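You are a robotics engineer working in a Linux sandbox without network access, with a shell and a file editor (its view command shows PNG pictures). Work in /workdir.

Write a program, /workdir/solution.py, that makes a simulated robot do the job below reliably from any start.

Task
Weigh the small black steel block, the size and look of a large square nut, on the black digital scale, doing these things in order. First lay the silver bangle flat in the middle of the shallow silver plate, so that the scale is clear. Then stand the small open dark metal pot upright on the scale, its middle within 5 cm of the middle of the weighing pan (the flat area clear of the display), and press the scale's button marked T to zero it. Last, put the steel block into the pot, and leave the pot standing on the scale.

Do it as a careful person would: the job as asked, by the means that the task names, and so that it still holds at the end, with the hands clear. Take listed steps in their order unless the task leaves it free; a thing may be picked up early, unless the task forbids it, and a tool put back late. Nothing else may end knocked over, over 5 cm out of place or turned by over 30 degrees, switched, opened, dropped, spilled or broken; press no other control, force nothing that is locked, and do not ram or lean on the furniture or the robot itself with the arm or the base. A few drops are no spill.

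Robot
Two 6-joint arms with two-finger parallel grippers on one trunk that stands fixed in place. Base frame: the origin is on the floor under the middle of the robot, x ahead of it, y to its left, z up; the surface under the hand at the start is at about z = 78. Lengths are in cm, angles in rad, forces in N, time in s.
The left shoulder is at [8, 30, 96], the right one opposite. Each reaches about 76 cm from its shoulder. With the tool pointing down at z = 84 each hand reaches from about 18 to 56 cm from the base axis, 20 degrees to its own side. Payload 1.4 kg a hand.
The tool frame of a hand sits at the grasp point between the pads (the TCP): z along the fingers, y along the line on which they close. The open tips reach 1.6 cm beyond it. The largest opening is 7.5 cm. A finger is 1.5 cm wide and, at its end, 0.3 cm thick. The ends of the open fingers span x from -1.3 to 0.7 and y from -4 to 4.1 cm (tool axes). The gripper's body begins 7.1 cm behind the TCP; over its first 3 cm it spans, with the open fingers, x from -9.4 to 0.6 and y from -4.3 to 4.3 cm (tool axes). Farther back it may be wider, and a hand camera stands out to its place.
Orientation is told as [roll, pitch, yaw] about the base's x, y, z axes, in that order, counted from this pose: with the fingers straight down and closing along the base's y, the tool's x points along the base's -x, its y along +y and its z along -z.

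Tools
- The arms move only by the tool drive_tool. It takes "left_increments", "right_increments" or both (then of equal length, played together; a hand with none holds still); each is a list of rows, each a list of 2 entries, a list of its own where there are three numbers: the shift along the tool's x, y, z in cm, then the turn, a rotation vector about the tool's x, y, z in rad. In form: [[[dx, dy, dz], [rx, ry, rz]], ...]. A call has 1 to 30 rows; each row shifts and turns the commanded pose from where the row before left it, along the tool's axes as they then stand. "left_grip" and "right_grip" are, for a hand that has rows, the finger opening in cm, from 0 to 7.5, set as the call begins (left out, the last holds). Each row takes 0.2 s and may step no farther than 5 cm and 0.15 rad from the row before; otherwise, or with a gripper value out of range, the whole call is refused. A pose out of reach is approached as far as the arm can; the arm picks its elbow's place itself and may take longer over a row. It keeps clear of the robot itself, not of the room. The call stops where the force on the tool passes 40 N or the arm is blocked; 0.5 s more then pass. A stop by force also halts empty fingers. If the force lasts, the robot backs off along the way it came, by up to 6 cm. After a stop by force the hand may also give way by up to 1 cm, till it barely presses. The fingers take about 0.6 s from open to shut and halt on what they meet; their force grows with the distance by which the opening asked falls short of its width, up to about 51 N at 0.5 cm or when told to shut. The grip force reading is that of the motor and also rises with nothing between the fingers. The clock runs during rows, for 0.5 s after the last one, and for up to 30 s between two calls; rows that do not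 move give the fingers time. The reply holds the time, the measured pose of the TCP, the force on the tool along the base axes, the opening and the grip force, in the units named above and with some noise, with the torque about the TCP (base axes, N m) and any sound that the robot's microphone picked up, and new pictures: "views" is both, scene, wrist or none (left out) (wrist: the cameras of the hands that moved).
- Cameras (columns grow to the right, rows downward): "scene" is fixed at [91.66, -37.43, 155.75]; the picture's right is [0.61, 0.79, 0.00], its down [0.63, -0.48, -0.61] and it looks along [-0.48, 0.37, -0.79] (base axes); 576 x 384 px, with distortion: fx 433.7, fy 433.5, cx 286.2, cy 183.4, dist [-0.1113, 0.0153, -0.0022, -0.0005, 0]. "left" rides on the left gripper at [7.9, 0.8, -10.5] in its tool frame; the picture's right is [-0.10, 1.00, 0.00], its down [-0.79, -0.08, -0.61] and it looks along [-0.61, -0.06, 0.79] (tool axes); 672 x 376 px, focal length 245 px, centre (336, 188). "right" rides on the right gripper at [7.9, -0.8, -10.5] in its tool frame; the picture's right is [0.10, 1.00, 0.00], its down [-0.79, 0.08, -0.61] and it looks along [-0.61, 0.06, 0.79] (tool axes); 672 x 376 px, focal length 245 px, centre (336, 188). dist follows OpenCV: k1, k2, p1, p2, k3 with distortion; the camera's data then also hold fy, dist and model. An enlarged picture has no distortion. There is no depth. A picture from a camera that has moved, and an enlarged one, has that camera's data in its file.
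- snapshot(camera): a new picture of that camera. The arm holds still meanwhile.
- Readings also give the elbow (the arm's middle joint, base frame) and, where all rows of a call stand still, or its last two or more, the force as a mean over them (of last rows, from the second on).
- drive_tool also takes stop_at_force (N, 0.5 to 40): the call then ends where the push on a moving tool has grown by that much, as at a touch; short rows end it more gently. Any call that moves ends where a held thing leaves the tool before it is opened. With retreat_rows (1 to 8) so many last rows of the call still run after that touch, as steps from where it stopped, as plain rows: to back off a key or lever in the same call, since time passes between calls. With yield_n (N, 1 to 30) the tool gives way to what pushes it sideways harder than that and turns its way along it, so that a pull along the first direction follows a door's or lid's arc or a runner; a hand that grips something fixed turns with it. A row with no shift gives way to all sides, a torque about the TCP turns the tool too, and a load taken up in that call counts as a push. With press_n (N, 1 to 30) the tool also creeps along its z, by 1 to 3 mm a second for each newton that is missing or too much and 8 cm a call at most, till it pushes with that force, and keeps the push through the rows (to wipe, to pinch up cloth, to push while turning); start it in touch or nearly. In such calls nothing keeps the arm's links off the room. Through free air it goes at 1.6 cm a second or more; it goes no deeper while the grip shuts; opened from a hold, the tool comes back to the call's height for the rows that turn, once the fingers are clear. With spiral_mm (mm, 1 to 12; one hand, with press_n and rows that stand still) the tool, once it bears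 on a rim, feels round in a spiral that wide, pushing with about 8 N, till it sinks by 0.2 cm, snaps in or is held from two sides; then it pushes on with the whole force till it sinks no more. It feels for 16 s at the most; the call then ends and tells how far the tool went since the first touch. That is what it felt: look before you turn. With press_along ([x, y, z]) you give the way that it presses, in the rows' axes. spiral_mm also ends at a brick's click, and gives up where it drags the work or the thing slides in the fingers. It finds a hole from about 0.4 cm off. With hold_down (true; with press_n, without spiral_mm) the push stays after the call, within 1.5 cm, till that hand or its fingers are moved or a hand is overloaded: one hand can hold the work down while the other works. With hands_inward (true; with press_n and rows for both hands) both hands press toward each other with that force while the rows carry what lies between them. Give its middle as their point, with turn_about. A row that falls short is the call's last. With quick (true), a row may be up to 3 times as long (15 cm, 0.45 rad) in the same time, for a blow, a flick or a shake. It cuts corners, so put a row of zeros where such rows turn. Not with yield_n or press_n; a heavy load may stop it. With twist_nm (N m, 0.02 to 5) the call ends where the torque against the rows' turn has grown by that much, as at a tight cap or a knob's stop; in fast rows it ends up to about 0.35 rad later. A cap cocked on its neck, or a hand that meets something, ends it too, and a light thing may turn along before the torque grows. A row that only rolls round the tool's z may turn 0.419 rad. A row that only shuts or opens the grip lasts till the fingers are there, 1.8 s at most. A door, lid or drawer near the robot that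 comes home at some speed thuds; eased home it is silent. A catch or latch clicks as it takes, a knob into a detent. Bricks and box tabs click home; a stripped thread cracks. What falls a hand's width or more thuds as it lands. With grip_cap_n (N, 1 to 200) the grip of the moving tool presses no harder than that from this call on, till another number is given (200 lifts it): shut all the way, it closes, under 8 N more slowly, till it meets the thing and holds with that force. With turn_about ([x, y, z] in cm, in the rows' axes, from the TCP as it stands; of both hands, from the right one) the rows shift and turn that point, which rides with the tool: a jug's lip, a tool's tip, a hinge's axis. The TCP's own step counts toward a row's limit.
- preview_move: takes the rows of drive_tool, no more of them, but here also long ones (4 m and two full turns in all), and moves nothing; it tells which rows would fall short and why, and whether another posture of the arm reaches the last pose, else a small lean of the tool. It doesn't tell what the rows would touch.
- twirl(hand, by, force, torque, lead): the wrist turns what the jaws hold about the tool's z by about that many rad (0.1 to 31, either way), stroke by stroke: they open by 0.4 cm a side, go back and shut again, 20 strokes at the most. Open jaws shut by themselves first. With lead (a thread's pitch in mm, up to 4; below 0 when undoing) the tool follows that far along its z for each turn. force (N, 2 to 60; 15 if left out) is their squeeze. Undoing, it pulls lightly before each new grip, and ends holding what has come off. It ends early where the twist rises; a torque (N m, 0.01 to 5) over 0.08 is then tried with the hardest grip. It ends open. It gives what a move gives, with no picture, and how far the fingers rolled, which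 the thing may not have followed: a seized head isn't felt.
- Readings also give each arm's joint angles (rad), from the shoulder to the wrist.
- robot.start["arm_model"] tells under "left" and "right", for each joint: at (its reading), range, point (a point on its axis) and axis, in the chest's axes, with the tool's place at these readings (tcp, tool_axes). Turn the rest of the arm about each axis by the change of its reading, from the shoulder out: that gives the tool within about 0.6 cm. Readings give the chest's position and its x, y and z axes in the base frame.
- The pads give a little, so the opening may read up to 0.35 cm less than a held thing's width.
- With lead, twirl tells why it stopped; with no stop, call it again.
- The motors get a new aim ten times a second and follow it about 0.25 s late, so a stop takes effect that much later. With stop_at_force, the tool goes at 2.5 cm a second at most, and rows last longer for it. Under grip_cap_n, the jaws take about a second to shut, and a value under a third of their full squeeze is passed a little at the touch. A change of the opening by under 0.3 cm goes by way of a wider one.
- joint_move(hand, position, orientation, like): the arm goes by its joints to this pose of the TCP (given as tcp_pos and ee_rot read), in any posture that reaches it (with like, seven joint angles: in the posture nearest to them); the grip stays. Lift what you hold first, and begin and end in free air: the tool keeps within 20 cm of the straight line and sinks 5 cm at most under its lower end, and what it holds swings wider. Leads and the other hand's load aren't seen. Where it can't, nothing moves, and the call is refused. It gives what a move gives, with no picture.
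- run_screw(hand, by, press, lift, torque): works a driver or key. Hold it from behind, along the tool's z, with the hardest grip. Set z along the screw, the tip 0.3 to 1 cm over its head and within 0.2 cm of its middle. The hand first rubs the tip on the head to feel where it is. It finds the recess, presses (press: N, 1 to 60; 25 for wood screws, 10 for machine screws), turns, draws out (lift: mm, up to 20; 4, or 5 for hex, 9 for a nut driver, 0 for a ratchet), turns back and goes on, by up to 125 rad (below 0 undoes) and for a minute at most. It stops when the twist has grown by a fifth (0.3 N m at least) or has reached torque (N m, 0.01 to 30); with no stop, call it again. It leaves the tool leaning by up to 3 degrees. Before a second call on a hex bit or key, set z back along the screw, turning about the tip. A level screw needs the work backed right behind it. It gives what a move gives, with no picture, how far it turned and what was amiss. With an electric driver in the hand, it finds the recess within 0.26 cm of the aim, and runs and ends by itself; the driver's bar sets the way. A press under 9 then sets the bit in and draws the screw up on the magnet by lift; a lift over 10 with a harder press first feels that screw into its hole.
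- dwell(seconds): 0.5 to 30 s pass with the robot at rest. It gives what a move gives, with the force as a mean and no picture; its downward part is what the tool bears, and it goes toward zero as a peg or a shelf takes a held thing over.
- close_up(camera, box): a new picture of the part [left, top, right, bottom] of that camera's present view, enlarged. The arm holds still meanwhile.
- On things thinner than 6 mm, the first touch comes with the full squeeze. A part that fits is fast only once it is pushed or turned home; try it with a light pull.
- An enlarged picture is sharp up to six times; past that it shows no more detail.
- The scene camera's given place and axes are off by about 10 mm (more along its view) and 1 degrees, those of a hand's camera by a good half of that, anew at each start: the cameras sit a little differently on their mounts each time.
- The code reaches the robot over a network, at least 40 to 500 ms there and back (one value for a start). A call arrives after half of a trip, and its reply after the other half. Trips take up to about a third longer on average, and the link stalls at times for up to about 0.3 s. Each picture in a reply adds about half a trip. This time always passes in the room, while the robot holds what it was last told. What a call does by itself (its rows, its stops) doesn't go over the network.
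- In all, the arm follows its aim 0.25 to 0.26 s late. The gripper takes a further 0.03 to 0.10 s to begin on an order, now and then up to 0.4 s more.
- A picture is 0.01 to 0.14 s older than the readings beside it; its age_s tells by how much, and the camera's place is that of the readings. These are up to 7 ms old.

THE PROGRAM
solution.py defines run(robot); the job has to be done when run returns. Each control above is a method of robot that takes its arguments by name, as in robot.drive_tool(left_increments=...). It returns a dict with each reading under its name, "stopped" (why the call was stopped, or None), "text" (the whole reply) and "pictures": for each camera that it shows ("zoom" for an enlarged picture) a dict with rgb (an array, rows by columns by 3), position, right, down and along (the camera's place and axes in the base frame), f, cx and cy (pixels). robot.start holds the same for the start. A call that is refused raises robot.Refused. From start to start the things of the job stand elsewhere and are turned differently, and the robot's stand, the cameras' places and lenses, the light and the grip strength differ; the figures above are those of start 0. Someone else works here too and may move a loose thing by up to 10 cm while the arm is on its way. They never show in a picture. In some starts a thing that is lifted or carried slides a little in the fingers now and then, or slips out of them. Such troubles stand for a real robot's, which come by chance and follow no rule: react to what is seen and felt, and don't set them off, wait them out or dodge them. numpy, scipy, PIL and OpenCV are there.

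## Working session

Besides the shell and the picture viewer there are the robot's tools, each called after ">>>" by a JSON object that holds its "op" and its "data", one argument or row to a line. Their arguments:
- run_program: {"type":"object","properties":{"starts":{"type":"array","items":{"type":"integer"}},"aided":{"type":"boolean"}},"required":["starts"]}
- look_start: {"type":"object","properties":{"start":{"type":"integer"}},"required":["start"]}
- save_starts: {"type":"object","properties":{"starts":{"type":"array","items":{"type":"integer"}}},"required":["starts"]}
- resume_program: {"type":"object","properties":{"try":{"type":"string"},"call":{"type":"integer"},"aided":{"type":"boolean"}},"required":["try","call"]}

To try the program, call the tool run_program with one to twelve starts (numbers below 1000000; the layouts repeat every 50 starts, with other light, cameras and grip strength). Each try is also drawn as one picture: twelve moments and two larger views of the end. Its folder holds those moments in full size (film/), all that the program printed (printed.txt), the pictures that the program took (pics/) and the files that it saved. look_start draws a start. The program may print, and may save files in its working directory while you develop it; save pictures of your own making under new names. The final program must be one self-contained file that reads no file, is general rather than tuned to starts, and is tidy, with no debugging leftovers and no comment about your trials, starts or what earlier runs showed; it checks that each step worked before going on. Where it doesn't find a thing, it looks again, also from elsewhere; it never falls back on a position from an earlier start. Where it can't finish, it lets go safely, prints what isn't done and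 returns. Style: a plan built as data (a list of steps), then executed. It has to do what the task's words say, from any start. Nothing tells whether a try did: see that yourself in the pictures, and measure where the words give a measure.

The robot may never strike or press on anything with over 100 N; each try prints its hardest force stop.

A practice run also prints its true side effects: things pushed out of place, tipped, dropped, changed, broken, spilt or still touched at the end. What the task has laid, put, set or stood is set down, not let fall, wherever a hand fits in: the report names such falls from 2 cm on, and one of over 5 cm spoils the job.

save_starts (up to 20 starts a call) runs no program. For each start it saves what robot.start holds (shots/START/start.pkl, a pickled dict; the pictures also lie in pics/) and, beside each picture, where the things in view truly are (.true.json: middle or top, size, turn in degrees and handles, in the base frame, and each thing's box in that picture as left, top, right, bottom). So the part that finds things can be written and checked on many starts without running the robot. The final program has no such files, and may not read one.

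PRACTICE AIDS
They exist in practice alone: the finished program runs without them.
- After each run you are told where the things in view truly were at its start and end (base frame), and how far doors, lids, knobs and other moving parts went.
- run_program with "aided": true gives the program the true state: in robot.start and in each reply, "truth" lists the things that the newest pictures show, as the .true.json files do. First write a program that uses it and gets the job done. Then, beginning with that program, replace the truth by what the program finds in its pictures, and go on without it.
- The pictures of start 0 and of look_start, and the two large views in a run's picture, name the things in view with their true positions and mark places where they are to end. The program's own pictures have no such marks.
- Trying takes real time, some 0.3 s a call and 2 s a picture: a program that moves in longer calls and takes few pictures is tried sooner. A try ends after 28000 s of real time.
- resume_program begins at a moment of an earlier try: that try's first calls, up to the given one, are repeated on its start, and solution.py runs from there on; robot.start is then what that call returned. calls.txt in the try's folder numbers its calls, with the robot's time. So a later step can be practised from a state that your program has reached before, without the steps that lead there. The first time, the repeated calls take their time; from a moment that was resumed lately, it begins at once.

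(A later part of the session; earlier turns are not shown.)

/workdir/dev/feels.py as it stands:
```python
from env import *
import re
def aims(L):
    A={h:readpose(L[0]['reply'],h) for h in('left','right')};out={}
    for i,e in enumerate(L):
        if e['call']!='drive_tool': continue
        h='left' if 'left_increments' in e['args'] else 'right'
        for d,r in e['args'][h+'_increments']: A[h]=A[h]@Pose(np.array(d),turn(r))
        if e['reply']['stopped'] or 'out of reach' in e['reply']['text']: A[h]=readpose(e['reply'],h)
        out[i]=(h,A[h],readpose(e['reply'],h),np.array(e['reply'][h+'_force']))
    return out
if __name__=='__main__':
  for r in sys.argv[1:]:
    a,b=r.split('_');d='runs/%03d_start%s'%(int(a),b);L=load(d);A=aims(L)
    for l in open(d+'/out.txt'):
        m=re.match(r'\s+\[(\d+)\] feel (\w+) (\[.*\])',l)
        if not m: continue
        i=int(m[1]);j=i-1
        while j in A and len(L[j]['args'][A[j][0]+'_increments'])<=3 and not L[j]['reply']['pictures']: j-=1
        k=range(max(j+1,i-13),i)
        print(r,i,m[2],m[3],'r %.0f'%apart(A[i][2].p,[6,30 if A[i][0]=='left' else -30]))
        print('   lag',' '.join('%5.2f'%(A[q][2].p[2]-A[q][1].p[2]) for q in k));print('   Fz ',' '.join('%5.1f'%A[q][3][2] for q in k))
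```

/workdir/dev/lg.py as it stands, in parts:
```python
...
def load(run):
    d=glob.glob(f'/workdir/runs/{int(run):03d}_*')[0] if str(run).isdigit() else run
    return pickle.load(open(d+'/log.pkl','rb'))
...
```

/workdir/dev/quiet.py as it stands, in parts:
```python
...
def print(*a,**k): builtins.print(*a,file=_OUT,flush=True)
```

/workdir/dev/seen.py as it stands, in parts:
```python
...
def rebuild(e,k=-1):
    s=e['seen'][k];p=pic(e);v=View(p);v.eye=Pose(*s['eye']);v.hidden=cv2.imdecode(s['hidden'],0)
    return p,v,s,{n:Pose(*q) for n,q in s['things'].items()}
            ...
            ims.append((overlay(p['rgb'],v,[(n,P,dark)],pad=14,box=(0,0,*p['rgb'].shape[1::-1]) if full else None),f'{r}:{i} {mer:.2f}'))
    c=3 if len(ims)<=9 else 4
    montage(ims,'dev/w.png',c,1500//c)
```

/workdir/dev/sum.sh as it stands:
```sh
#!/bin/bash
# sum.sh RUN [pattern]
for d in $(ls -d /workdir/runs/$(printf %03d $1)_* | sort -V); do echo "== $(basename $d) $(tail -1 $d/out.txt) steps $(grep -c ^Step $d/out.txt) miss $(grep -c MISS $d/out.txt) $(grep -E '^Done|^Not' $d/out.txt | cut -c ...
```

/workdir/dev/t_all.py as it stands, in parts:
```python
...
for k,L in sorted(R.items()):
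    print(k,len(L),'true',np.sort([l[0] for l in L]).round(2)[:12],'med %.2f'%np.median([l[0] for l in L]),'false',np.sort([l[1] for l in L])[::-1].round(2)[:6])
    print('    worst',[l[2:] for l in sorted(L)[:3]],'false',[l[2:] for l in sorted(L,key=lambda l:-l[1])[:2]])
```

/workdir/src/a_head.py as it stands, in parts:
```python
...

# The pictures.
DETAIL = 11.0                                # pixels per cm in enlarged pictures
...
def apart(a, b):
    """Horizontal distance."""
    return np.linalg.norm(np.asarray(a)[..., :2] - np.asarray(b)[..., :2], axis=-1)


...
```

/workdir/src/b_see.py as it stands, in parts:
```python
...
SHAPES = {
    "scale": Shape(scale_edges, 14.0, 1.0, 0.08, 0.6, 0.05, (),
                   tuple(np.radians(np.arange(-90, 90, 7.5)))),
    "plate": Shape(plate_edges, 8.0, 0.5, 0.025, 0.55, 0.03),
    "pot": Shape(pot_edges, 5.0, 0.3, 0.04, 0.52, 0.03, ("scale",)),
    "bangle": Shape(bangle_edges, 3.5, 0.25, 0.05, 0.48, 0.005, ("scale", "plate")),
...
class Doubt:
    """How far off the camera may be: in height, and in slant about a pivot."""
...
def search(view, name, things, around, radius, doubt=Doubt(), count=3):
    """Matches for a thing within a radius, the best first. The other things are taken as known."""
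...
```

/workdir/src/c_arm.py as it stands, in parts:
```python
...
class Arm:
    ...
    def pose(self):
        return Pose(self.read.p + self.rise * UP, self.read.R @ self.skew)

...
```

>>> {"op": "run_program", "data": {
  "starts": [4,5,6,7,8,9,10,11,12,13],
  "aided": true
}}

```text
start 4: the program ran to its end; ended at 493 s after 327 calls; force stops 0; side effects: none; picture: runs/010_start4/film.png
truly, at the start (base frame, cm): silver bangle middle [48.8, -9.6, 80.1], turned -90.0 degrees; silver plate top [57.8, 11.5, 78.5], turned 118.0 degrees; punch pot middle [52.4, -26.5, 80.7], turned 40.0 degrees; scale pan top [48.8, -9.6, 79.8], turned -90.0 degrees; scale tare button middle [38.4, -15.1, 79.9], slid to -0.0 (shut 0.0, open 0.2); steel die block middle [36.4, 16.6, 78.8], turned -140.0 degrees; scale middle [47.0, -9.6, 78.9], turned -90.0 degrees; middle left upper drawer middle [42.7, -17.5, 63.7], slid to 0.0 (shut 0.0, open 34.0); silver offering plate middle [57.8, 11.5, 78.8], turned 118.0 degrees
truly, at the end (base frame, cm): silver bangle middle [58.5, 11.3, 78.8], turned -93.0 degrees; silver plate top [57.8, 11.5, 78.5], turned 118.0 degrees; punch pot middle [48.7, -9.6, 82.5], turned 60.0 degrees; scale pan top [48.8, -9.6, 79.8], turned -90.0 degrees; scale tare button middle [38.4, -15.1, 79.9], slid to -0.0 (shut 0.0, open 0.2); steel die block middle [49.4, -9.2, 81.0], turned -153.0 degrees; scale middle [47.0, -9.6, 78.9], turned -90.0 degrees; far left upper drawer middle [42.7, 39.5, 63.7], slid to 0.0 (shut 0.0, open 34.0)
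truly, parts that move: scale tare button slides from 0 (shut) to 2 (open) mm: -0 at the start, -0 to 2 on the way, -0 at the end; middle left upper drawer slides from 0 (shut) to 340 (open) mm: 0 at the start, 0 to 0 on the way, 0 at the end; far left upper drawer slides from 0 (shut) to 340 (open) mm: 0 at the start, 0 to 0 on the way, 0 at the end; middle left lower drawer slides from 0 (shut) to 340 (open) mm: 0 at the start, 0 to 0 on the way, 0 at the end

start 5: the program ran to its end; ended at 567 s after 360 calls; force stops 0; side effects: none; picture: runs/010_start5/film.png
truly, at the start (base frame, cm): silver bangle middle [31.5, 0.0, 80.1], turned -90.0 degrees; silver plate top [42.0, 32.6, 78.5], turned -13.0 degrees; punch pot middle [42.5, -18.1, 80.7], turned 141.0 degrees; scale pan top [31.5, 0.0, 79.8], turned -90.0 degrees; scale tare button middle [21.1, -5.5, 79.9], slid to -0.0 (shut 0.0, open 0.2); steel die block middle [20.8, 17.6, 78.8], turned -97.0 degrees; scale middle [29.7, 0.0, 78.9], turned -90.0 degrees; silver offering plate middle [42.0, 32.6, 78.8], turned -13.0 degrees; middle left upper drawer middle [37.7, -12.5, 63.7], slid to 0.0 (shut 0.0, open 34.0)
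truly, at the end (base frame, cm): silver bangle middle [42.2, 32.2, 78.8], turned -38.0 degrees; silver plate top [42.0, 32.3, 78.5], turned -12.0 degrees; punch pot middle [31.7, 0.6, 82.5], turned 179.0 degrees; scale pan top [31.5, 0.0, 79.8], turned -90.0 degrees; scale tare button middle [21.1, -5.5, 79.9], slid to -0.0 (shut 0.0, open 0.2); steel die block middle [20.8, 17.6, 78.8], turned -97.0 degrees; silver offering plate middle [42.0, 32.3, 78.8], turned -12.0 degrees; scale middle [29.7, 0.0, 78.9], turned -90.0 degrees
truly, parts that move: scale tare button slides from 0 (shut) to 2 (open) mm: -0 at the start, -0 to 2 on the way, -0 at the end; middle left upper drawer slides from 0 (shut) to 340 (open) mm: 0 at the start, 0 to 0 on the way, 0 at the end; far left upper drawer slides from 0 (shut) to 340 (open) mm: 0 at the start, 0 to 0 on the way, 0 at the end; far left lower drawer slides from 0 (shut) to 340 (open) mm: 0 at the start, 0 to 0 on the way, 0 at the end

start 6: the program ran to its end; ended at 466 s after 317 calls; force stops 0; side effects: none; picture: runs/010_start6/film.png
truly, at the start (base frame, cm): silver bangle middle [51.5, -5.0, 80.1], turned -90.0 degrees; silver plate top [57.6, 22.8, 78.5], turned 22.0 degrees; punch pot middle [54.4, -20.0, 80.7], turned -91.0 degrees; scale pan top [51.5, -5.0, 79.8], turned -90.0 degrees; scale tare button middle [41.1, -10.5, 79.9], slid to -0.0 (shut 0.0, open 0.2); steel die block middle [30.3, 3.7, 78.8], turned -87.0 degrees; scale middle [49.7, -5.0, 78.9], turned -90.0 degrees; silver offering plate middle [57.6, 22.8, 78.8], turned 22.0 degrees; far left upper drawer middle [42.7, 39.5, 63.7], slid to 0.0 (shut 0.0, open 34.0); middle left upper drawer middle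 [42.7, -17.5, 63.7], slid to 0.0 (shut 0.0, open 34.0)
truly, at the end (base frame, cm): silver bangle middle [58.0, 22.8, 78.8], turned -41.0 degrees; silver plate top [57.6, 22.8, 78.5], turned 22.0 degrees; punch pot middle [51.2, -5.0, 82.5], turned -80.0 degrees; scale pan top [51.5, -5.0, 79.8], turned -90.0 degrees; scale tare button middle [41.1, -10.5, 79.9], slid to -0.0 (shut 0.0, open 0.2); steel die block middle [52.3, -4.5, 81.0], turned -61.0 degrees; far left upper drawer middle [42.7, 39.5, 63.7], slid to 0.0 (shut 0.0, open 34.0); silver offering plate middle [57.6, 22.8, 78.8], turned 22.0 degrees
truly, parts that move: scale tare button slides from 0 (shut) to 2 (open) mm: -0 at the start, -0 to 2 on the way, -0 at the end; far left upper drawer slides from 0 (shut) to 340 (open) mm: 0 at the start, 0 to 0 on the way, 0 at the end; middle left upper drawer slides from 0 (shut) to 340 (open) mm: 0 at the start, 0 to 0 on the way, 0 at the end; middle left lower drawer slides from 0 (shut) to 340 (open) mm: 0 at the start, 0 to 0 on the way, 0 at the end; far left lower drawer slides from 0 (shut) to 340 (open) mm: 0 at the start, 0 to 0 on the way, 0 at the end

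start 7: the program ran to its end; ended at 2042 s after 1389 calls; force stops 0; side effects: punch pot tipped; steel die block on the floor; punch pot is still touched; punch pot was dropped, not set down; punch pot was let fall 19 cm into its place; picture: runs/010_start7/film.png
truly, at the start (base frame, cm): silver bangle middle [40.2, 5.0, 80.1], turned -90.0 degrees; silver plate top [45.7, 36.8, 78.5], turned -64.0 degrees; punch pot middle [43.9, -13.7, 80.7], turned -51.0 degrees; scale pan top [40.2, 5.0, 79.8], turned -90.0 degrees; scale tare button middle [29.8, -0.5, 79.9], slid to -0.0 (shut 0.0, open 0.2); steel die block middle [33.2, 16.9, 78.8], turned -2.0 degrees; scale middle [38.4, 5.0, 78.9], turned -90.0 degrees; silver offering plate middle [45.7, 36.8, 78.8], turned -64.0 degrees; middle left upper drawer middle [42.7, -7.5, 63.7], slid to 0.0 (shut 0.0, open 34.0)
truly, at the end (base frame, cm): silver bangle middle [46.0, 36.9, 78.8], turned -43.0 degrees; silver plate top [45.7, 36.9, 78.5], turned -64.0 degrees; punch pot middle [20.2, 27.1, 80.0], turned -20.0 degrees; scale pan top [40.2, 5.0, 79.8], turned -90.0 degrees; scale tare button middle [29.8, -0.5, 79.9], slid to -0.0 (shut 0.0, open 0.2); silver offering plate middle [45.7, 36.9, 78.8], turned -64.0 degrees; scale middle [38.4, 5.0, 78.9], turned -90.0 degrees
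truly, parts that move: scale tare button slides from 0 (shut) to 2 (open) mm: -0 at the start, -0 to 2 on the way, -0 at the end; middle left upper drawer slides from 0 (shut) to 340 (open) mm: 0 at the start, 0 to 0 on the way, 0 at the end; far left upper drawer slides from 0 (shut) to 340 (open) mm: 0 at the start, 0 to 0 on the way, 0 at the end; middle left lower drawer slides from 0 (shut) to 340 (open) mm: 0 at the start, 0 to 0 on the way, 0 at the end; far left lower drawer slides from 0 (shut) to 340 (open) mm: 0 at the start, 0 to 0 on the way, 0 at the end

start 8: the program ran to its end; ended at 450 s after 287 calls; force stops 0; side effects: none; picture: runs/010_start8/film.png
truly, at the start (base frame, cm): silver bangle middle [48.8, -13.1, 80.1], turned -90.0 degrees; silver plate top [53.8, 14.9, 78.5], turned 27.0 degrees; punch pot middle [57.4, -42.8, 80.7], turned 80.0 degrees; scale pan top [48.8, -13.1, 79.8], turned -90.0 degrees; scale tare button middle [38.4, -18.6, 79.9], slid to -0.0 (shut 0.0, open 0.2); steel die block middle [39.2, 3.7, 78.8], turned -151.0 degrees; scale middle [47.0, -13.1, 78.9], turned -90.0 degrees; silver offering plate middle [53.8, 14.9, 78.8], turned 27.0 degrees; middle left upper drawer middle [42.7, -12.5, 63.7], slid to 0.0 (shut 0.0, open 34.0)
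truly, at the end (base frame, cm): silver bangle middle [54.5, 15.1, 78.8], turned -71.0 degrees; silver plate top [53.8, 15.0, 78.5], turned 27.0 degrees; punch pot middle [49.1, -13.5, 82.5], turned 117.0 degrees; scale pan top [48.8, -13.1, 79.8], turned -90.0 degrees; scale tare button middle [38.4, -18.6, 79.9], slid to -0.0 (shut 0.0, open 0.2); scale middle [47.0, -13.1, 78.9], turned -90.0 degrees; silver offering plate middle [53.8, 15.0, 78.8], turned 27.0 degrees
truly, parts that move: scale tare button slides from 0 (shut) to 2 (open) mm: -0 at the start, -0 to 2 on the way, -0 at the end; middle left upper drawer slides from 0 (shut) to 340 (open) mm: 0 at the start, 0 to 0 on the way, 0 at the end; far left upper drawer slides from 0 (shut) to 340 (open) mm: 0 at the start, 0 to 0 on the way, 0 at the end; middle left lower drawer slides from 0 (shut) to 340 (open) mm: 0 at the start, 0 to 0 on the way, 0 at the end; far left lower drawer slides from 0 (shut) to 340 (open) mm: 0 at the start, 0 to 0 on the way, 0 at the end

start 9: the program ran to its end; ended at 410 s after 278 calls; force stops 0; side effects: none; picture: runs/010_start9/film.png
truly, at the start (base frame, cm): silver bangle middle [55.2, -10.0, 80.1], turned -90.0 degrees; silver plate top [54.6, 21.9, 78.5], turned -173.0 degrees; punch pot middle [53.7, -28.1, 80.7], turned 87.0 degrees; scale pan top [55.2, -10.0, 79.8], turned -90.0 degrees; scale tare button middle [44.8, -15.5, 79.9], slid to -0.0 (shut 0.0, open 0.2); steel die block middle [44.2, 9.4, 78.8], turned 85.0 degrees; silver offering plate middle [54.6, 21.9, 78.8], turned -173.0 degrees; scale middle [53.4, -10.0, 78.9], turned -90.0 degrees
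truly, at the end (base frame, cm): silver bangle middle [55.4, 21.7, 78.8], turned -69.0 degrees; silver plate top [54.6, 21.9, 78.5], turned -173.0 degrees; punch pot middle [54.8, -10.1, 82.5], turned 105.0 degrees; scale pan top [55.2, -10.0, 79.8], turned -90.0 degrees; scale tare button middle [44.8, -15.5, 79.9], slid to -0.0 (shut 0.0, open 0.2); steel die block middle [55.7, -9.8, 81.0], turned 22.0 degrees; silver offering plate middle [54.6, 21.9, 78.8], turned -173.0 degrees; scale middle [53.4, -10.0, 78.9], turned -90.0 degrees
truly, parts that move: scale tare button slides from 0 (shut) to 2 (open) mm: -0 at the start, -0 to 2 on the way, -0 at the end; middle left upper drawer slides from 0 (shut) to 340 (open) mm: 0 at the start, 0 to 0 on the way, 0 at the end; middle left lower drawer slides from 0 (shut) to 340 (open) mm: 0 at the start, 0 to 0 on the way, 0 at the end; far left upper drawer slides from 0 (shut) to 340 (open) mm: 0 at the start, 0 to 0 on the way, 0 at the end; far left lower drawer slides from 0 (shut) to 340 (open) mm: 0 at the start, 0 to 0 on the way, 0 at the end

start 10: the program ran to its end; ended at 481 s after 277 calls; force stops 0; side effects: none; picture: runs/010_start10/film.png
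truly, at the start (base frame, cm): silver bangle middle [48.8, -13.7, 80.1], turned -90.0 degrees; silver plate top [55.3, 17.6, 78.5], turned 80.0 degrees; punch pot middle [43.3, -35.8, 80.7], turned 20.0 degrees; scale pan top [48.8, -13.7, 79.8], turned -90.0 degrees; scale tare button middle [38.4, -19.2, 79.9], slid to -0.0 (shut 0.0, open 0.2); steel die block middle [36.3, 15.6, 78.8], turned -169.0 degrees; scale middle [47.0, -13.7, 78.9], turned -90.0 degrees; silver offering plate middle [55.3, 17.6, 78.8], turned 80.0 degrees; middle left upper drawer middle [42.7, -12.5, 63.7], slid to 0.0 (shut 0.0, open 34.0); far left upper drawer middle [42.7, 44.5, 63.7], slid to 0.0 (shut 0.0, open 34.0)
truly, at the end (base frame, cm): silver bangle middle [56.1, 17.4, 78.8], turned -64.0 degrees; silver plate top [55.3, 17.6, 78.5], turned 80.0 degrees; punch pot middle [48.5, -13.8, 82.5], turned 50.0 degrees; scale pan top [48.8, -13.7, 79.8], turned -90.0 degrees; scale tare button middle [38.4, -19.2, 79.9], slid to -0.0 (shut 0.0, open 0.2); steel die block middle [49.1, -13.5, 81.0], turned 115.0 degrees; scale middle [47.0, -13.7, 78.9], turned -90.0 degrees; silver offering plate middle [55.3, 17.6, 78.8], turned 80.0 degrees; far left upper drawer middle [42.7, 44.5, 63.7], slid to 0.0 (shut 0.0, open 34.0)
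truly, parts that move: scale tare button slides from 0 (shut) to 2 (open) mm: -0 at the start, -0 to 2 on the way, -0 at the end; middle left upper drawer slides from 0 (shut) to 340 (open) mm: 0 at the start, 0 to 0 on the way, 0 at the end; far left upper drawer slides from 0 (shut) to 340 (open) mm: 0 at the start, 0 to 0 on the way, 0 at the end; middle left lower drawer slides from 0 (shut) to 340 (open) mm: 0 at the start, 0 to 0 on the way, 0 at the end; far left lower drawer slides from 0 (shut) to 340 (open) mm: 0 at the start, 0 to 0 on the way, 0 at the end

start 11: the program ran to its end; ended at 388 s after 308 calls; force stops 0; side effects: none; picture: runs/010_start11/film.png
truly, at the start (base frame, cm): silver bangle middle [54.8, 0.0, 80.1], turned -90.0 degrees; silver plate top [61.1, 19.3, 78.5], turned -101.0 degrees; punch pot middle [68.5, -15.6, 80.7], turned 80.0 degrees; scale pan top [54.8, 0.0, 79.8], turned -90.0 degrees; scale tare button middle [44.4, -5.5, 79.9], slid to -0.0 (shut 0.0, open 0.2); steel die block middle [44.5, 27.1, 78.8], turned 138.0 degrees; scale middle [53.0, 0.0, 78.9], turned -90.0 degrees; silver offering plate middle [61.1, 19.3, 78.8], turned -101.0 degrees; middle left upper drawer middle [42.7, -12.5, 63.7], slid to 0.0 (shut 0.0, open 34.0)
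truly, at the end (base frame, cm): silver bangle middle [61.6, 19.3, 78.8], turned -95.0 degrees; silver plate top [61.1, 19.3, 78.5], turned -101.0 degrees; punch pot middle [54.6, 1.5, 82.5], turned 99.0 degrees; scale pan top [54.8, 0.0, 79.8], turned -90.0 degrees; scale tare button middle [44.4, -5.5, 79.9], slid to -0.0 (shut 0.0, open 0.2); steel die block middle [55.8, 0.8, 81.0], turned 144.0 degrees; far left upper drawer middle [42.7, 44.5, 63.7], slid to 0.0 (shut 0.0, open 34.0)
truly, parts that move: scale tare button slides from 0 (shut) to 2 (open) mm: -0 at the start, -0 to 2 on the way, -0 at the end; middle left upper drawer slides from 0 (shut) to 340 (open) mm: 0 at the start, 0 to 0 on the way, 0 at the end; far left upper drawer slides from 0 (shut) to 340 (open) mm: 0 at the start, 0 to 0 on the way, 0 at the end; middle left lower drawer slides from 0 (shut) to 340 (open) mm: 0 at the start, 0 to 0 on the way, 0 at the end; far left lower drawer slides from 0 (shut) to 340 (open) mm: 0 at the start, 0 to 0 on the way, 0 at the end

start 12: the program ran to its end; ended at 639 s after 381 calls; force stops 0; side effects: none; picture: runs/010_start12/film.png
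truly, at the start (base frame, cm): silver bangle middle [35.1, 0.0, 80.1], turned -90.0 degrees; silver plate top [45.0, 32.8, 78.5], turned 52.0 degrees; punch pot middle [54.8, -12.5, 80.7], turned 131.0 degrees; scale pan top [35.1, 0.0, 79.8], turned -90.0 degrees; scale tare button middle [24.7, -5.5, 79.9], slid to -0.0 (shut 0.0, open 0.2); steel die block middle [22.5, 21.1, 78.8], turned 1.0 degrees; scale middle [33.3, 0.0, 78.9], turned -90.0 degrees; silver offering plate middle [45.0, 32.8, 78.8], turned 52.0 degrees; middle left upper drawer middle [37.7, -12.5, 63.7], slid to 0.0 (shut 0.0, open 34.0)
truly, at the end (base frame, cm): silver bangle middle [44.8, 32.8, 78.8], turned -38.0 degrees; silver plate top [45.0, 32.8, 78.5], turned 52.0 degrees; punch pot middle [35.2, 0.7, 82.5], turned 158.0 degrees; scale pan top [35.1, 0.0, 79.8], turned -90.0 degrees; scale tare button middle [24.7, -5.5, 79.9], slid to -0.0 (shut 0.0, open 0.2); steel die block middle [22.5, 21.1, 78.8], turned 1.0 degrees; silver offering plate middle [45.0, 32.8, 78.8], turned 52.0 degrees; scale middle [33.3, 0.0, 78.9], turned -90.0 degrees
truly, parts that move: scale tare button slides from 0 (shut) to 2 (open) mm: -0 at the start, -0 to 2 on the way, -0 at the end; middle left upper drawer slides from 0 (shut) to 340 (open) mm: 0 at the start, 0 to 0 on the way, 0 at the end; far left upper drawer slides from 0 (shut) to 340 (open) mm: 0 at the start, 0 to 0 on the way, 0 at the end; far left lower drawer slides from 0 (shut) to 340 (open) mm: 0 at the start, 0 to 0 on the way, 0 at the end; middle left lower drawer slides from 0 (shut) to 340 (open) mm: 0 at the start, 0 to 0 on the way, 0 at the end

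start 13: the program ran to its end; ended at 300 s after 237 calls; force stops 0; side effects: none; picture: runs/010_start13/film.png
truly, at the start (base frame, cm): silver bangle middle [35.1, -5.0, 80.1], turned -90.0 degrees; silver plate top [38.7, 28.6, 78.5], turned 104.0 degrees; punch pot middle [38.7, -28.4, 80.7], turned 94.0 degrees; scale pan top [35.1, -5.0, 79.8], turned -90.0 degrees; scale tare button middle [24.7, -10.5, 79.9], slid to -0.0 (shut 0.0, open 0.2); steel die block middle [26.8, 8.6, 78.8], turned -100.0 degrees; silver offering plate middle [38.7, 28.6, 78.8], turned 104.0 degrees; scale middle [33.3, -5.0, 78.9], turned -90.0 degrees; middle left upper drawer middle [42.7, -17.5, 63.7], slid to 0.0 (shut 0.0, open 34.0); far left upper drawer middle [42.7, 39.5, 63.7], slid to 0.0 (shut 0.0, open 34.0); finished hollow crown middle [69.3, 36.0, 84.1], turned -90.0 degrees
truly, at the end (base frame, cm): silver bangle middle [38.9, 28.7, 78.8], turned -47.0 degrees; silver plate top [38.7, 28.6, 78.5], turned 104.0 degrees; punch pot middle [34.9, -3.9, 82.5], turned 133.0 degrees; scale pan top [35.1, -5.0, 79.8], turned -90.0 degrees; scale tare button middle [24.7, -10.5, 79.9], slid to -0.0 (shut 0.0, open 0.2); steel die block middle [35.2, -4.3, 81.0], turned -136.0 degrees; silver offering plate middle [38.7, 28.6, 78.8], turned 104.0 degrees; scale middle [33.3, -5.0, 78.9], turned -90.0 degrees; far left upper drawer middle [42.7, 39.5, 63.7], slid to 0.0 (shut 0.0, open 34.0)
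truly, parts that move: scale tare button slides from 0 (shut) to 2 (open) mm: -0 at the start, -0 to 2 on the way, -0 at the end; middle left upper drawer slides from 0 (shut) to 340 (open) mm: 0 at the start, 0 to 0 on the way, 0 at the end; far left upper drawer slides from 0 (shut) to 340 (open) mm: 0 at the start, 0 to 0 on the way, 0 at the end; middle left lower drawer slides from 0 (shut) to 340 (open) mm: 0 at the start, 0 to 0 on the way, 0 at the end; far left lower drawer slides from 0 (shut) to 340 (open) mm: 0 at the start, 0 to 0 on the way, 0 at the end
```

```bash
cd /workdir; dev/sum.sh 10 "" 6
```

```text
== 010_start4 calls 328 time 490.9 steps 6 miss 6 Done: the block is in the pot on the zeroed scale.
Setback: the block does not keep its place
Setback: the right arm stays 1.5 cm short of its goal
== 010_start5 calls 361 time 564.5 steps 9 miss 38 Not done: put the steel block into the pot
Setback: the block does not keep its place
Setback: the block does not keep its place
Setback: the block does not keep its place
Setback: the block is not where it was
Setback: the block does not keep its place
Setback: the block does not keep its place
== 010_start6 calls 318 time 463.0 steps 5 miss 0 Done: the block is in the pot on the zeroed scale.
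Setback: the right arm stays 1.5 cm short of its goal
== 010_start7 calls 1390 time 2042.1 steps 9 miss 680 Not done: stand the pot on the middle of the weighing pan
  [241] heard: thud, thud
Setback: the pot is nowhere to be seen
Setback: the pot is nowhere to be seen
Setback: the pot is nowhere to be seen
Setback: the pot is nowhere to be seen
Setback: the pot is nowhere to be seen
== 010_start8 calls 288 time 446.2 steps 4 miss 0 Done: the block is in the pot on the zeroed scale.
== 010_start9 calls 279 time 407.4 steps 4 miss 0 Done: the block is in the pot on the zeroed scale.
== 010_start10 calls 278 time 476.5 steps 4 miss 0 Done: the block is in the pot on the zeroed scale.
== 010_start11 calls 309 time 386.5 steps 5 miss 0 Done: the block is in the pot on the zeroed scale.
Setback: the fingers did not close well on the bangle
== 010_start12 calls 382 time 635.5 steps 9 miss 36 Not done: put the steel block into the pot
Setback: the block does not keep its place
Setback: the block does not keep its place
Setback: the block does not keep its place
Setback: the block does not keep its place
Setback: the block does not keep its place
Setback: the block does not keep its place
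== 010_start13 calls 238 time 298.5 steps 4 miss 2 Done: the block is in the pot on the zeroed scale.
```

```bash
cd /workdir && grep -B16 -A4 "thud" runs/010_start7/out.txt | cut -c1-130; python3 dev/lg.py calls runs/010_start7 216 243 | cut -c1-140; python3 dev/feels.py 10_7 | tail -4 | head -3
```

```text
  [163] zoom   pot    m0.79 v1.00 n0.36 err [-0.03 -0.44  0.05]  
  [164] zoom   bangle m0.88 v1.00 n0.00 err [-0.2  -0.56  0.12]  
  [165] zoom   block  m0.95 v1.00 n0.52 err [-0.09 -0.66  0.  ]  
Step: put the steel block into the pot
  [170] left   block  m0.85 v1.00 n0.42 err [ 0.05 -0.57  0.  ] lift 0.05 slant [ 0. -0.] 
  [174] left   block  m0.74 v1.00 n0.32 err [ 0.16 -0.33  0.  ] lift 0.01 slant [0. 0.] 
  [174] left   block  m0.74 v1.00 n0.41 err [ 0.16 -0.33  0.  ] lift 0.01 slant [0. 0.] 
  [190] feel True [ 0.01 -0.04  0.46] rise 0.37
  [196] left   block  m0.33 v1.00 n0.28 err [-0.3  -0.11  0.  ] lift 0.01 slant [-0. -0.] MISS
  [198] grip left 1.85 tilt 18 r 30
  [204] left   scale  m0.85 v0.41 n0.57 err [-0.07 -0.64  0.  ] lift -0.13 slant [-0.2  0.6] 
  [204] left   pot    m0.75 v0.86 n0.25 err [-0.06 -0.4   0.05] lift 0.24 slant [-0.3 -0.8] 
  [204] left   pot    m0.75 v0.86 n0.25 err [-0.06 -0.4   0.05] lift 0.24 slant [-0.3 -0.8] 
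  [237] feel True [ 0.58 -0.35  0.03] rise -0.20
   true pot [40.6   5.7  79.85] -> [39.    6.8  83.05] tilt 5
   true block [41.   5.4 80.5] -> [39.3  6.6 83.7] tilt 1
  [241] heard: thud, thud
   true pot [39.    6.8  83.05] -> [20.2  27.4  77.55] tilt 111
   true block [39.3  6.6 83.7] -> [-8.1 54.7  4.2] tilt 62
   true block [-8.1 54.7  4.2] -> [-16.7  65.3   9. ] tilt 109
  [242] zoom   scale  m0.94 v1.00 n0.53 err [-0.15 -0.61  0.  ]  
216 l 297.9 2 sum [0.12 0.   0.28] p [40.02, 5.61, 87.31] F [1.3, -1.2, 1.0] w 1.85 55.3  
217 l 298.9 2 sum [0.1  0.03 0.28] p [40.07, 5.62, 87.07] F [-0.4, 0.8, 1.7] w 1.85 55.1  
218 l 300.0 2 sum [0.12 0.01 0.27] p [40.05, 5.58, 86.72] F [-2.9, 2.6, 0.5] w 1.85 55.6  
219 l 301.0 2 sum [0.12 0.03 0.27] p [40.13, 5.61, 86.57] F [0.7, -0.2, 0.9] w 1.85 55.0  
220 l 302.1 2 sum [0.12 0.   0.28] p [40.03, 5.64, 86.13] F [2.2, -0.5, 1.2] w 1.85 55.2  
221 l 303.1 2 sum [0.1  0.01 0.28] p [40.05, 5.61, 85.92] F [-0.1, 1.0, 1.5] w 1.85 54.5  
222 l 304.2 2 sum [0.12 0.   0.28] p [40.1, 5.59, 85.73] F [0.9, -0.3, 1.9] w 1.85 54.9  
223 l 305.3 2 sum [0.12 0.   0.28] p [40.04, 5.64, 85.21] F [-0.7, 0.3, 2.1] w 1.85 54.9  
224 l 306.3 2 sum [0.11 0.01 0.28] p [40.08, 5.61, 85.07] F [-0.2, 0.1, 1.5] w 1.85 54.9  
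225 l 307.4 2 sum [0.12 0.   0.28] p [40.09, 5.63, 84.6] F [-1.5, 1.4, 1.1] w 1.85 55.0  
226 l 308.5 2 sum [0.14 0.   0.27] p [40.13, 5.63, 84.28] F [1.9, -1.9, 0.7] w 1.85 55.2  
227 l 309.5 2 sum [ 0.15 -0.01  0.26] p [40.05, 5.64, 83.99] F [-0.3, 0.1, 2.1] w 1.85 55.2  
228 l 310.6 2 sum [0.12 0.01 0.27] p [40.06, 5.6, 83.83] F [0.3, -0.4, 2.0] w 1.85 54.7  
229 l 311.7 2 sum [0.12 0.   0.28] p [40.17, 5.55, 83.56] F [1.4, -0.6, 3.0] w 1.85 55.1  
230 l 312.7 2 sum [0.2  0.01 0.24] p [40.27, 5.47, 83.42] F [0.7, -0.2, 1.9] w 1.85 54.8  
231 l 313.8 2 sum [0.12 0.   0.28] p [40.44, 5.46, 83.29] F [3.1, -2.4, 2.4] w 1.85 55.2  
232 l 314.8 2 sum [0.12 0.   0.28] p [40.44, 5.41, 83.24] F [0.8, -0.4, 2.6] w 1.85 54.7  
233 l 315.9 2 sum [0.12 0.   0.28] p [40.54, 5.3, 83.01] F [-0.4, 0.9, 2.8] w 1.85 54.7  
234 l 317.1 3 sum [0.4  0.   0.15] p [40.55, 5.3, 82.96] F [3.1, -1.7, 6.0] w 1.84 55.1  
235 l 318.2 2 sum [0.12 0.   0.28] p [40.56, 5.29, 82.92] F [1.7, -0.2, 10.3] w 1.84 54.8  
236 l 319.3 2 sum [0.12 0.   0.28] p [40.6, 5.3, 82.93] F [1.8, -0.9, 8.0] w 1.84 55.0  
237 l 320.7 4 sum [-0.33 -0.01 -0.75] p [40.62, 5.31, 82.97] F [0.9, -0.7, 4.3] w 1.84 55.2  
238 l 321.8 2 sum [-0.12 -0.   -0.28] p [40.6, 5.29, 82.98] F [-1.7, 1.9, 1.9] w 1.84 54.8  
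239 l 328.0 4 sum [0. 0. 0.] p [40.58, 5.27, 83.01] F [0.8, 0.3, 2.3] w 1.93 0.1  
240 l 330.7 10 sum [-2.31 -0.05 -5.32] p [39.09, 6.42, 86.32] F [3.3, -2.2, -4.1] w 1.94 0.0  
241 l 335.6 21 sum [ 21.7   19.99 -19.56] p [22.05, 33.93, 101.58] F [-0.2, -0.8, -2.1] w 2.33 0.0  thud, thud
242 close_up {'camera': 'scene', 'box': [155, 176, 356, 309]} 
   Fz   -0.5  -0.1   1.3   1.9   1.5   2.2   2.2   0.8   2.1   2.6   5.2   7.7   9.6
10_7 237 True [ 0.58 -0.35  0.03] r 43
   lag  0.49  0.32  0.30  0.30  0.44  0.47  0.63  0.80  1.05  1.12  1.37  1.63  1.94
```

```bash
cd /workdir && grep -A14 -m1 "put the steel" runs/010_start5/out.txt | cut -c1-130; grep -A14 -m1 "put the steel" runs/010_start12/out.txt | cut -c1-130;  grep -A14 -m1 "put the steel" runs/010_start4/out.txt | cut -c1-130; grep -B3 "short of" runs/010_start[46]/out.txt | cut -c1-150
```

```text
Step: put the steel block into the pot
  [176] left   block  m0.81 v1.00 n0.44 err [-0.38 -1.21  0.  ] lift 0.08 slant [0. 0.] 
  [179] left   block  m0.50 v1.00 n0.33 err [-0.47 -0.93  0.  ] lift 0.02 slant [ 0. -0.] MISS
  [179] left   block  m0.50 v1.00 n0.34 err [-0.47 -0.93  0.  ] lift 0.02 slant [ 0. -0.] MISS
  [181] left   block  m0.86 v1.00 n0.42 err [-0.55 -1.06  0.  ] lift 0.04 slant [0. 0.] 
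  [184] left   block  m0.82 v1.00 n0.42 err [-0.39 -1.14  0.  ] lift 0.09 slant [0. 0.] 
  [187] left   block  m0.48 v1.00 n0.38 err [-0.52 -0.79  0.  ] lift 0.03 slant [-0. -0.] MISS
  [187] left   block  m0.48 v1.00 n0.38 err [-0.52 -0.79  0.  ] lift 0.03 slant [-0. -0.] MISS
  [189] left   block  m0.86 v1.00 n0.00 err [-0.57 -1.06  0.  ] lift 0.02 slant [0. 0.] 
  [192] left   block  m0.81 v1.00 n0.43 err [-0.43 -1.09  0.  ] lift 0.11 slant [-0.  0.] 
  [195] left   block  m0.50 v1.00 n0.37 err [-0.63 -0.81  0.  ] lift 0.02 slant [ 0. -0.] MISS
  [195] left   block  m0.50 v1.00 n0.37 err [-0.63 -0.81  0.  ] lift 0.02 slant [ 0. -0.] MISS
  [197] left   block  m0.86 v1.00 n0.00 err [-0.58 -1.    0.  ] lift -0.00 slant [0. 0.] 
Setback: the block does not keep its place
  [200] zoom   scale  m0.86 v1.00 n0.51 err [-0.49 -1.26  0.  ]  
Step: put the steel block into the pot
  [186] left   block  m0.85 v1.00 n0.51 err [-0.57 -1.4   0.  ] lift 0.06 slant [-0. -0.] 
  [189] left   block  m0.38 v1.00 n0.30 err [-0.48 -1.19  0.  ] lift 0.08 slant [-0. -0.] MISS
  [189] left   block  m0.38 v1.00 n0.30 err [-0.48 -1.19  0.  ] lift 0.08 slant [-0. -0.] MISS
  [191] left   block  m0.96 v1.00 n0.00 err [-0.69 -1.14  0.  ] lift 0.02 slant [-0.  0.] 
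  [194] left   block  m0.83 v1.00 n0.51 err [-0.66 -1.43  0.  ] lift 0.06 slant [-0. -0.] 
  [198] left   block  m0.31 v1.00 n0.15 err [-0.07 -1.26  0.  ] lift 0.00 slant [ 0. -0.] MISS
  [198] left   block  m0.31 v1.00 n0.31 err [-1.61 10.21  0.  ] lift 0.00 slant [0. 0.] MISS
  [200] left   block  m0.97 v1.00 n0.00 err [-0.75 -1.19  0.  ] lift 0.01 slant [-0.  0.] 
  [203] left   block  m0.84 v1.00 n0.52 err [-0.69 -1.48  0.  ] lift 0.11 slant [-0. -0.] 
  [206] left   block  m0.40 v1.00 n0.00 err [-0.65 -1.2   0.  ] lift 0.07 slant [-0. -0.] MISS
  [206] left   block  m0.40 v1.00 n0.31 err [-0.65 -1.2   0.  ] lift 0.07 slant [-0. -0.] MISS
  [208] left   block  m0.97 v1.00 n0.00 err [-0.8  -1.16  0.  ] lift -0.01 slant [-0.  0.] 
Setback: the block does not keep its place
  [211] zoom   scale  m0.92 v0.89 n0.63 err [-0.59 -1.23  0.  ]  
Step: put the steel block into the pot
  [185] right  block  m0.73 v1.00 n0.29 err [-0.66  3.55  0.  ] lift 0.07 slant [ 0. -0.] 
  [185] right  block  m0.73 v1.00 n0.38 err [-0.66  3.55  0.  ] lift 0.07 slant [ 0. -0.] 
  [188] right  block  m0.71 v1.00 n0.41 err [-0.61  3.35  0.  ] lift 0.06 slant [0. 0.] 
  [188] right  block  m0.71 v1.00 n0.41 err [-0.61  3.35  0.  ] lift 0.06 slant [0. 0.] 
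  [192] right  block  m0.59 v1.00 n0.37 err [0.33 3.76 0.  ] lift -0.09 slant [0. 0.] MISS
  [192] right  block  m0.49 v1.00 n0.36 err [-0.11  3.44  0.  ] lift 0.03 slant [-0. -0.] MISS
  [194] right  block  m0.80 v1.00 n0.43 err [-0.73  2.97  0.  ] lift 0.07 slant [ 0. -0.] 
  [194] right  block  m0.80 v1.00 n0.43 err [-0.73  2.97  0.  ] lift 0.07 slant [ 0. -0.] 
  [197] right  block  m0.63 v1.00 n0.50 err [-0.91  3.29  0.  ] lift 0.02 slant [ 0. -0.] MISS
  [197] right  block  m0.63 v1.00 n0.42 err [-0.91  3.29  0.  ] lift 0.02 slant [ 0. -0.] MISS
  [199] right  block  m0.88 v1.00 n0.46 err [-0.84  2.78  0.  ] lift 0.06 slant [ 0. -0.] 
  [202] right  block  m0.71 v1.00 n0.43 err [-0.91  3.23  0.  ] lift 0.04 slant [ 0. -0.] 
  [202] right  block  m0.71 v1.00 n0.43 err [-0.91  3.23  0.  ] lift 0.04 slant [ 0. -0.] 
  [206] right  block  m0.57 v1.00 n0.40 err [0.03 3.22 0.  ] lift 0.02 slant [-0. -0.] MISS
runs/010_start4/out.txt-  [220] right  block  m0.73 v1.00 n0.34 err [-0.91  3.26  0.  ] lift 0.04 slant [0. 0.] 
runs/010_start4/out.txt-  [220] right  block  m0.73 v1.00 n0.38 err [-0.91  3.26  0.  ] lift 0.04 slant [0. 0.] 
runs/010_start4/out.txt-  [223] right  block  m0.81 v1.00 n0.47 err [-1.19  3.02  0.  ] lift 0.14 slant [ 0. -0.] 
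runs/010_start4/out.txt:Setback: the right arm stays 1.5 cm short of its goal
--
runs/010_start6/out.txt-  [209] right  block  m0.77 v1.00 n0.40 err [-0.5  -0.17  0.  ] lift -0.12 slant [-0.  0.] 
runs/010_start6/out.txt-  [215] right  block  m0.73 v1.00 n0.00 err [-0.27 -0.15  0.  ] lift -0.05 slant [0. 0.] 
runs/010_start6/out.txt-  [215] right  block  m0.73 v1.00 n0.00 err [-0.27 -0.15  0.  ] lift -0.05 slant [0. 0.] 
runs/010_start6/out.txt:Setback: the right arm stays 1.5 cm short of its goal
```

```bash
cd /workdir && sed -i 's/c=3 if len(ims)<=9 else 4/c=3 if len(ims)<=9 and full else 6/' dev/seen.py && python3 dev/seen.py 10_5:176,179,187 10_12:186,189,198 10_4:185,192,197 10_7:174,196 10_6:215; grep -h "block .*MISS" runs/010_start{8,9,10,11,13}/out.txt | cut -c1-100
```

```text
  [171] left   block  m0.54 v1.00 n0.30 err [0.25 0.11 0.  ] lift 0.07 slant [-0. -0.] MISS
  [194] left   block  m0.51 v1.00 n0.43 err [0.01 0.07 0.  ] lift -0.02 slant [0. 0.] MISS
```

View /workdir/dev/w.png

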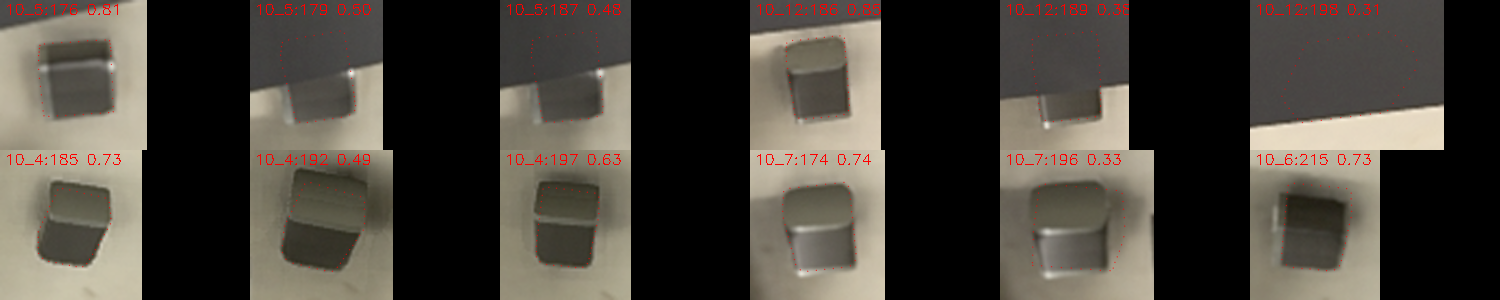

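```bash
cd /workdir && cat > dev/t_log.py <<'P'
from seen import *
# samples from logged searches: gather(name,runs) ; judge(S) -> true / false merits
def gather(name,runs,hand=True,per=6,cond=lambda s,T:True):
    S=[]
    for r in runs:
        for d in sorted(glob.glob('/workdir/runs/%03d_*'%r)):
            L=load(d);n=0
            for i,e in enumerate(L):
                c=list(e['reply']['pictures'])
                if not c or (c[0] in('left','right'))!=hand or c[0]=='scene': continue
                ks=[k for k,s in enumerate(e.get('seen',[])) if s['name']==name]
                if not ks or n>=per: continue
                s=e['seen'][ks[0]]
                if name not in s['true'] or apart(s['around'],s['true'][name])>4.5 or not cond(s,s['true']): continue
                p,v,s,things=rebuild(e,ks[0]);n+=1
                v.grey=v.grey.astype(np.float32);S.append((d.split('/')[-1].replace('_start','_')[1:]+':%d'%i,v,s,things))
    return S
def judge(S,name,radius=10,n=12):
    R=[]
    for tag,v,s,things in S:
        db=Doubt(*s['doubt']);M=search(v,name,things,s['around'],min(4,radius),db)
        a=M[0] if M else None
        W=search(v,name,things,s['around'],radius,db) if radius>4 else []
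        R.append((a.merit if a else 0,max([m.merit for m in M+W if not a or apart(m.pose.p,a.pose.p)>2]+[0])))
    R=np.array(R);o=np.argsort(R[:,0])
    print('true',R[o[:n],0],'med %.2f'%np.median(R[:,0]),'false',np.sort(R[:,1])[::-1][:8],'med %.2f'%np.median(R[:,1]),[S[k][0] for k in o[:5]],[S[k][0] for k in np.argsort(-R[:,1])[:3]],flush=True)
    return R
P
cat > dev/t.py <<'P'
from t_log import *
import env
S=gather('block',[8,10],True,5,lambda s,T:T['block'][0]>23 and T['block'][2]<78.2);print(len(S))
for c in map(float,sys.argv[1:]):
    SHAPES['block'].contrast=c;print(c,end=' ');judge(S,'block')
P
python3 dev/t.py .1 .05 > /tmp/a.txt & python3 dev/t.py .07 .035 > /tmp/b.txt; wait; cat /tmp/a.txt /tmp/b.txt
```

```text
45
0.1 true [0.33 0.51 0.59 0.63 0.71 0.71 0.71 0.72 0.72 0.72 0.73 0.73] med 0.82 false [0.6  0.58 0.58 0.54 0.48 0.47 0.42 0.41] med 0.00 ['10_7:196', '10_13:194', '10_4:192', '10_4:197', '10_4:188'] ['08_3:245', '10_9:200', '08_2:193']
0.05 true [0.44 0.47 0.54 0.59 0.65 0.73 0.76 0.76 0.76 0.78 0.79 0.8 ] med 0.85 false [0.71 0.64 0.63 0.61 0.61 0.61 0.61 0.59] med 0.00 ['10_7:196', '10_4:192', '10_8:238', '10_13:194', '10_4:197'] ['10_9:200', '10_9:226', '08_3:245']
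45
0.07 true [0.41 0.55 0.6  0.64 0.73 0.74 0.75 0.75 0.76 0.76 0.76 0.76] med 0.84 false [0.65 0.63 0.62 0.6  0.6  0.59 0.54 0.53] med 0.00 ['10_7:196', '10_13:194', '10_4:192', '10_4:197', '10_4:188'] ['10_9:200', '10_7:174', '08_3:245']
0.035 true [0.46 0.49 0.49 0.49 0.5  0.54 0.58 0.62 0.67 0.7  0.77 0.77] med 0.84 false [0.65 0.65 0.62 0.6  0.59 0.55 0.54 0.53] med 0.00 ['08_3:268', '10_7:196', '08_1:181', '10_13:194', '10_4:192'] ['08_2:193', '10_11:222', '10_7:174']
```

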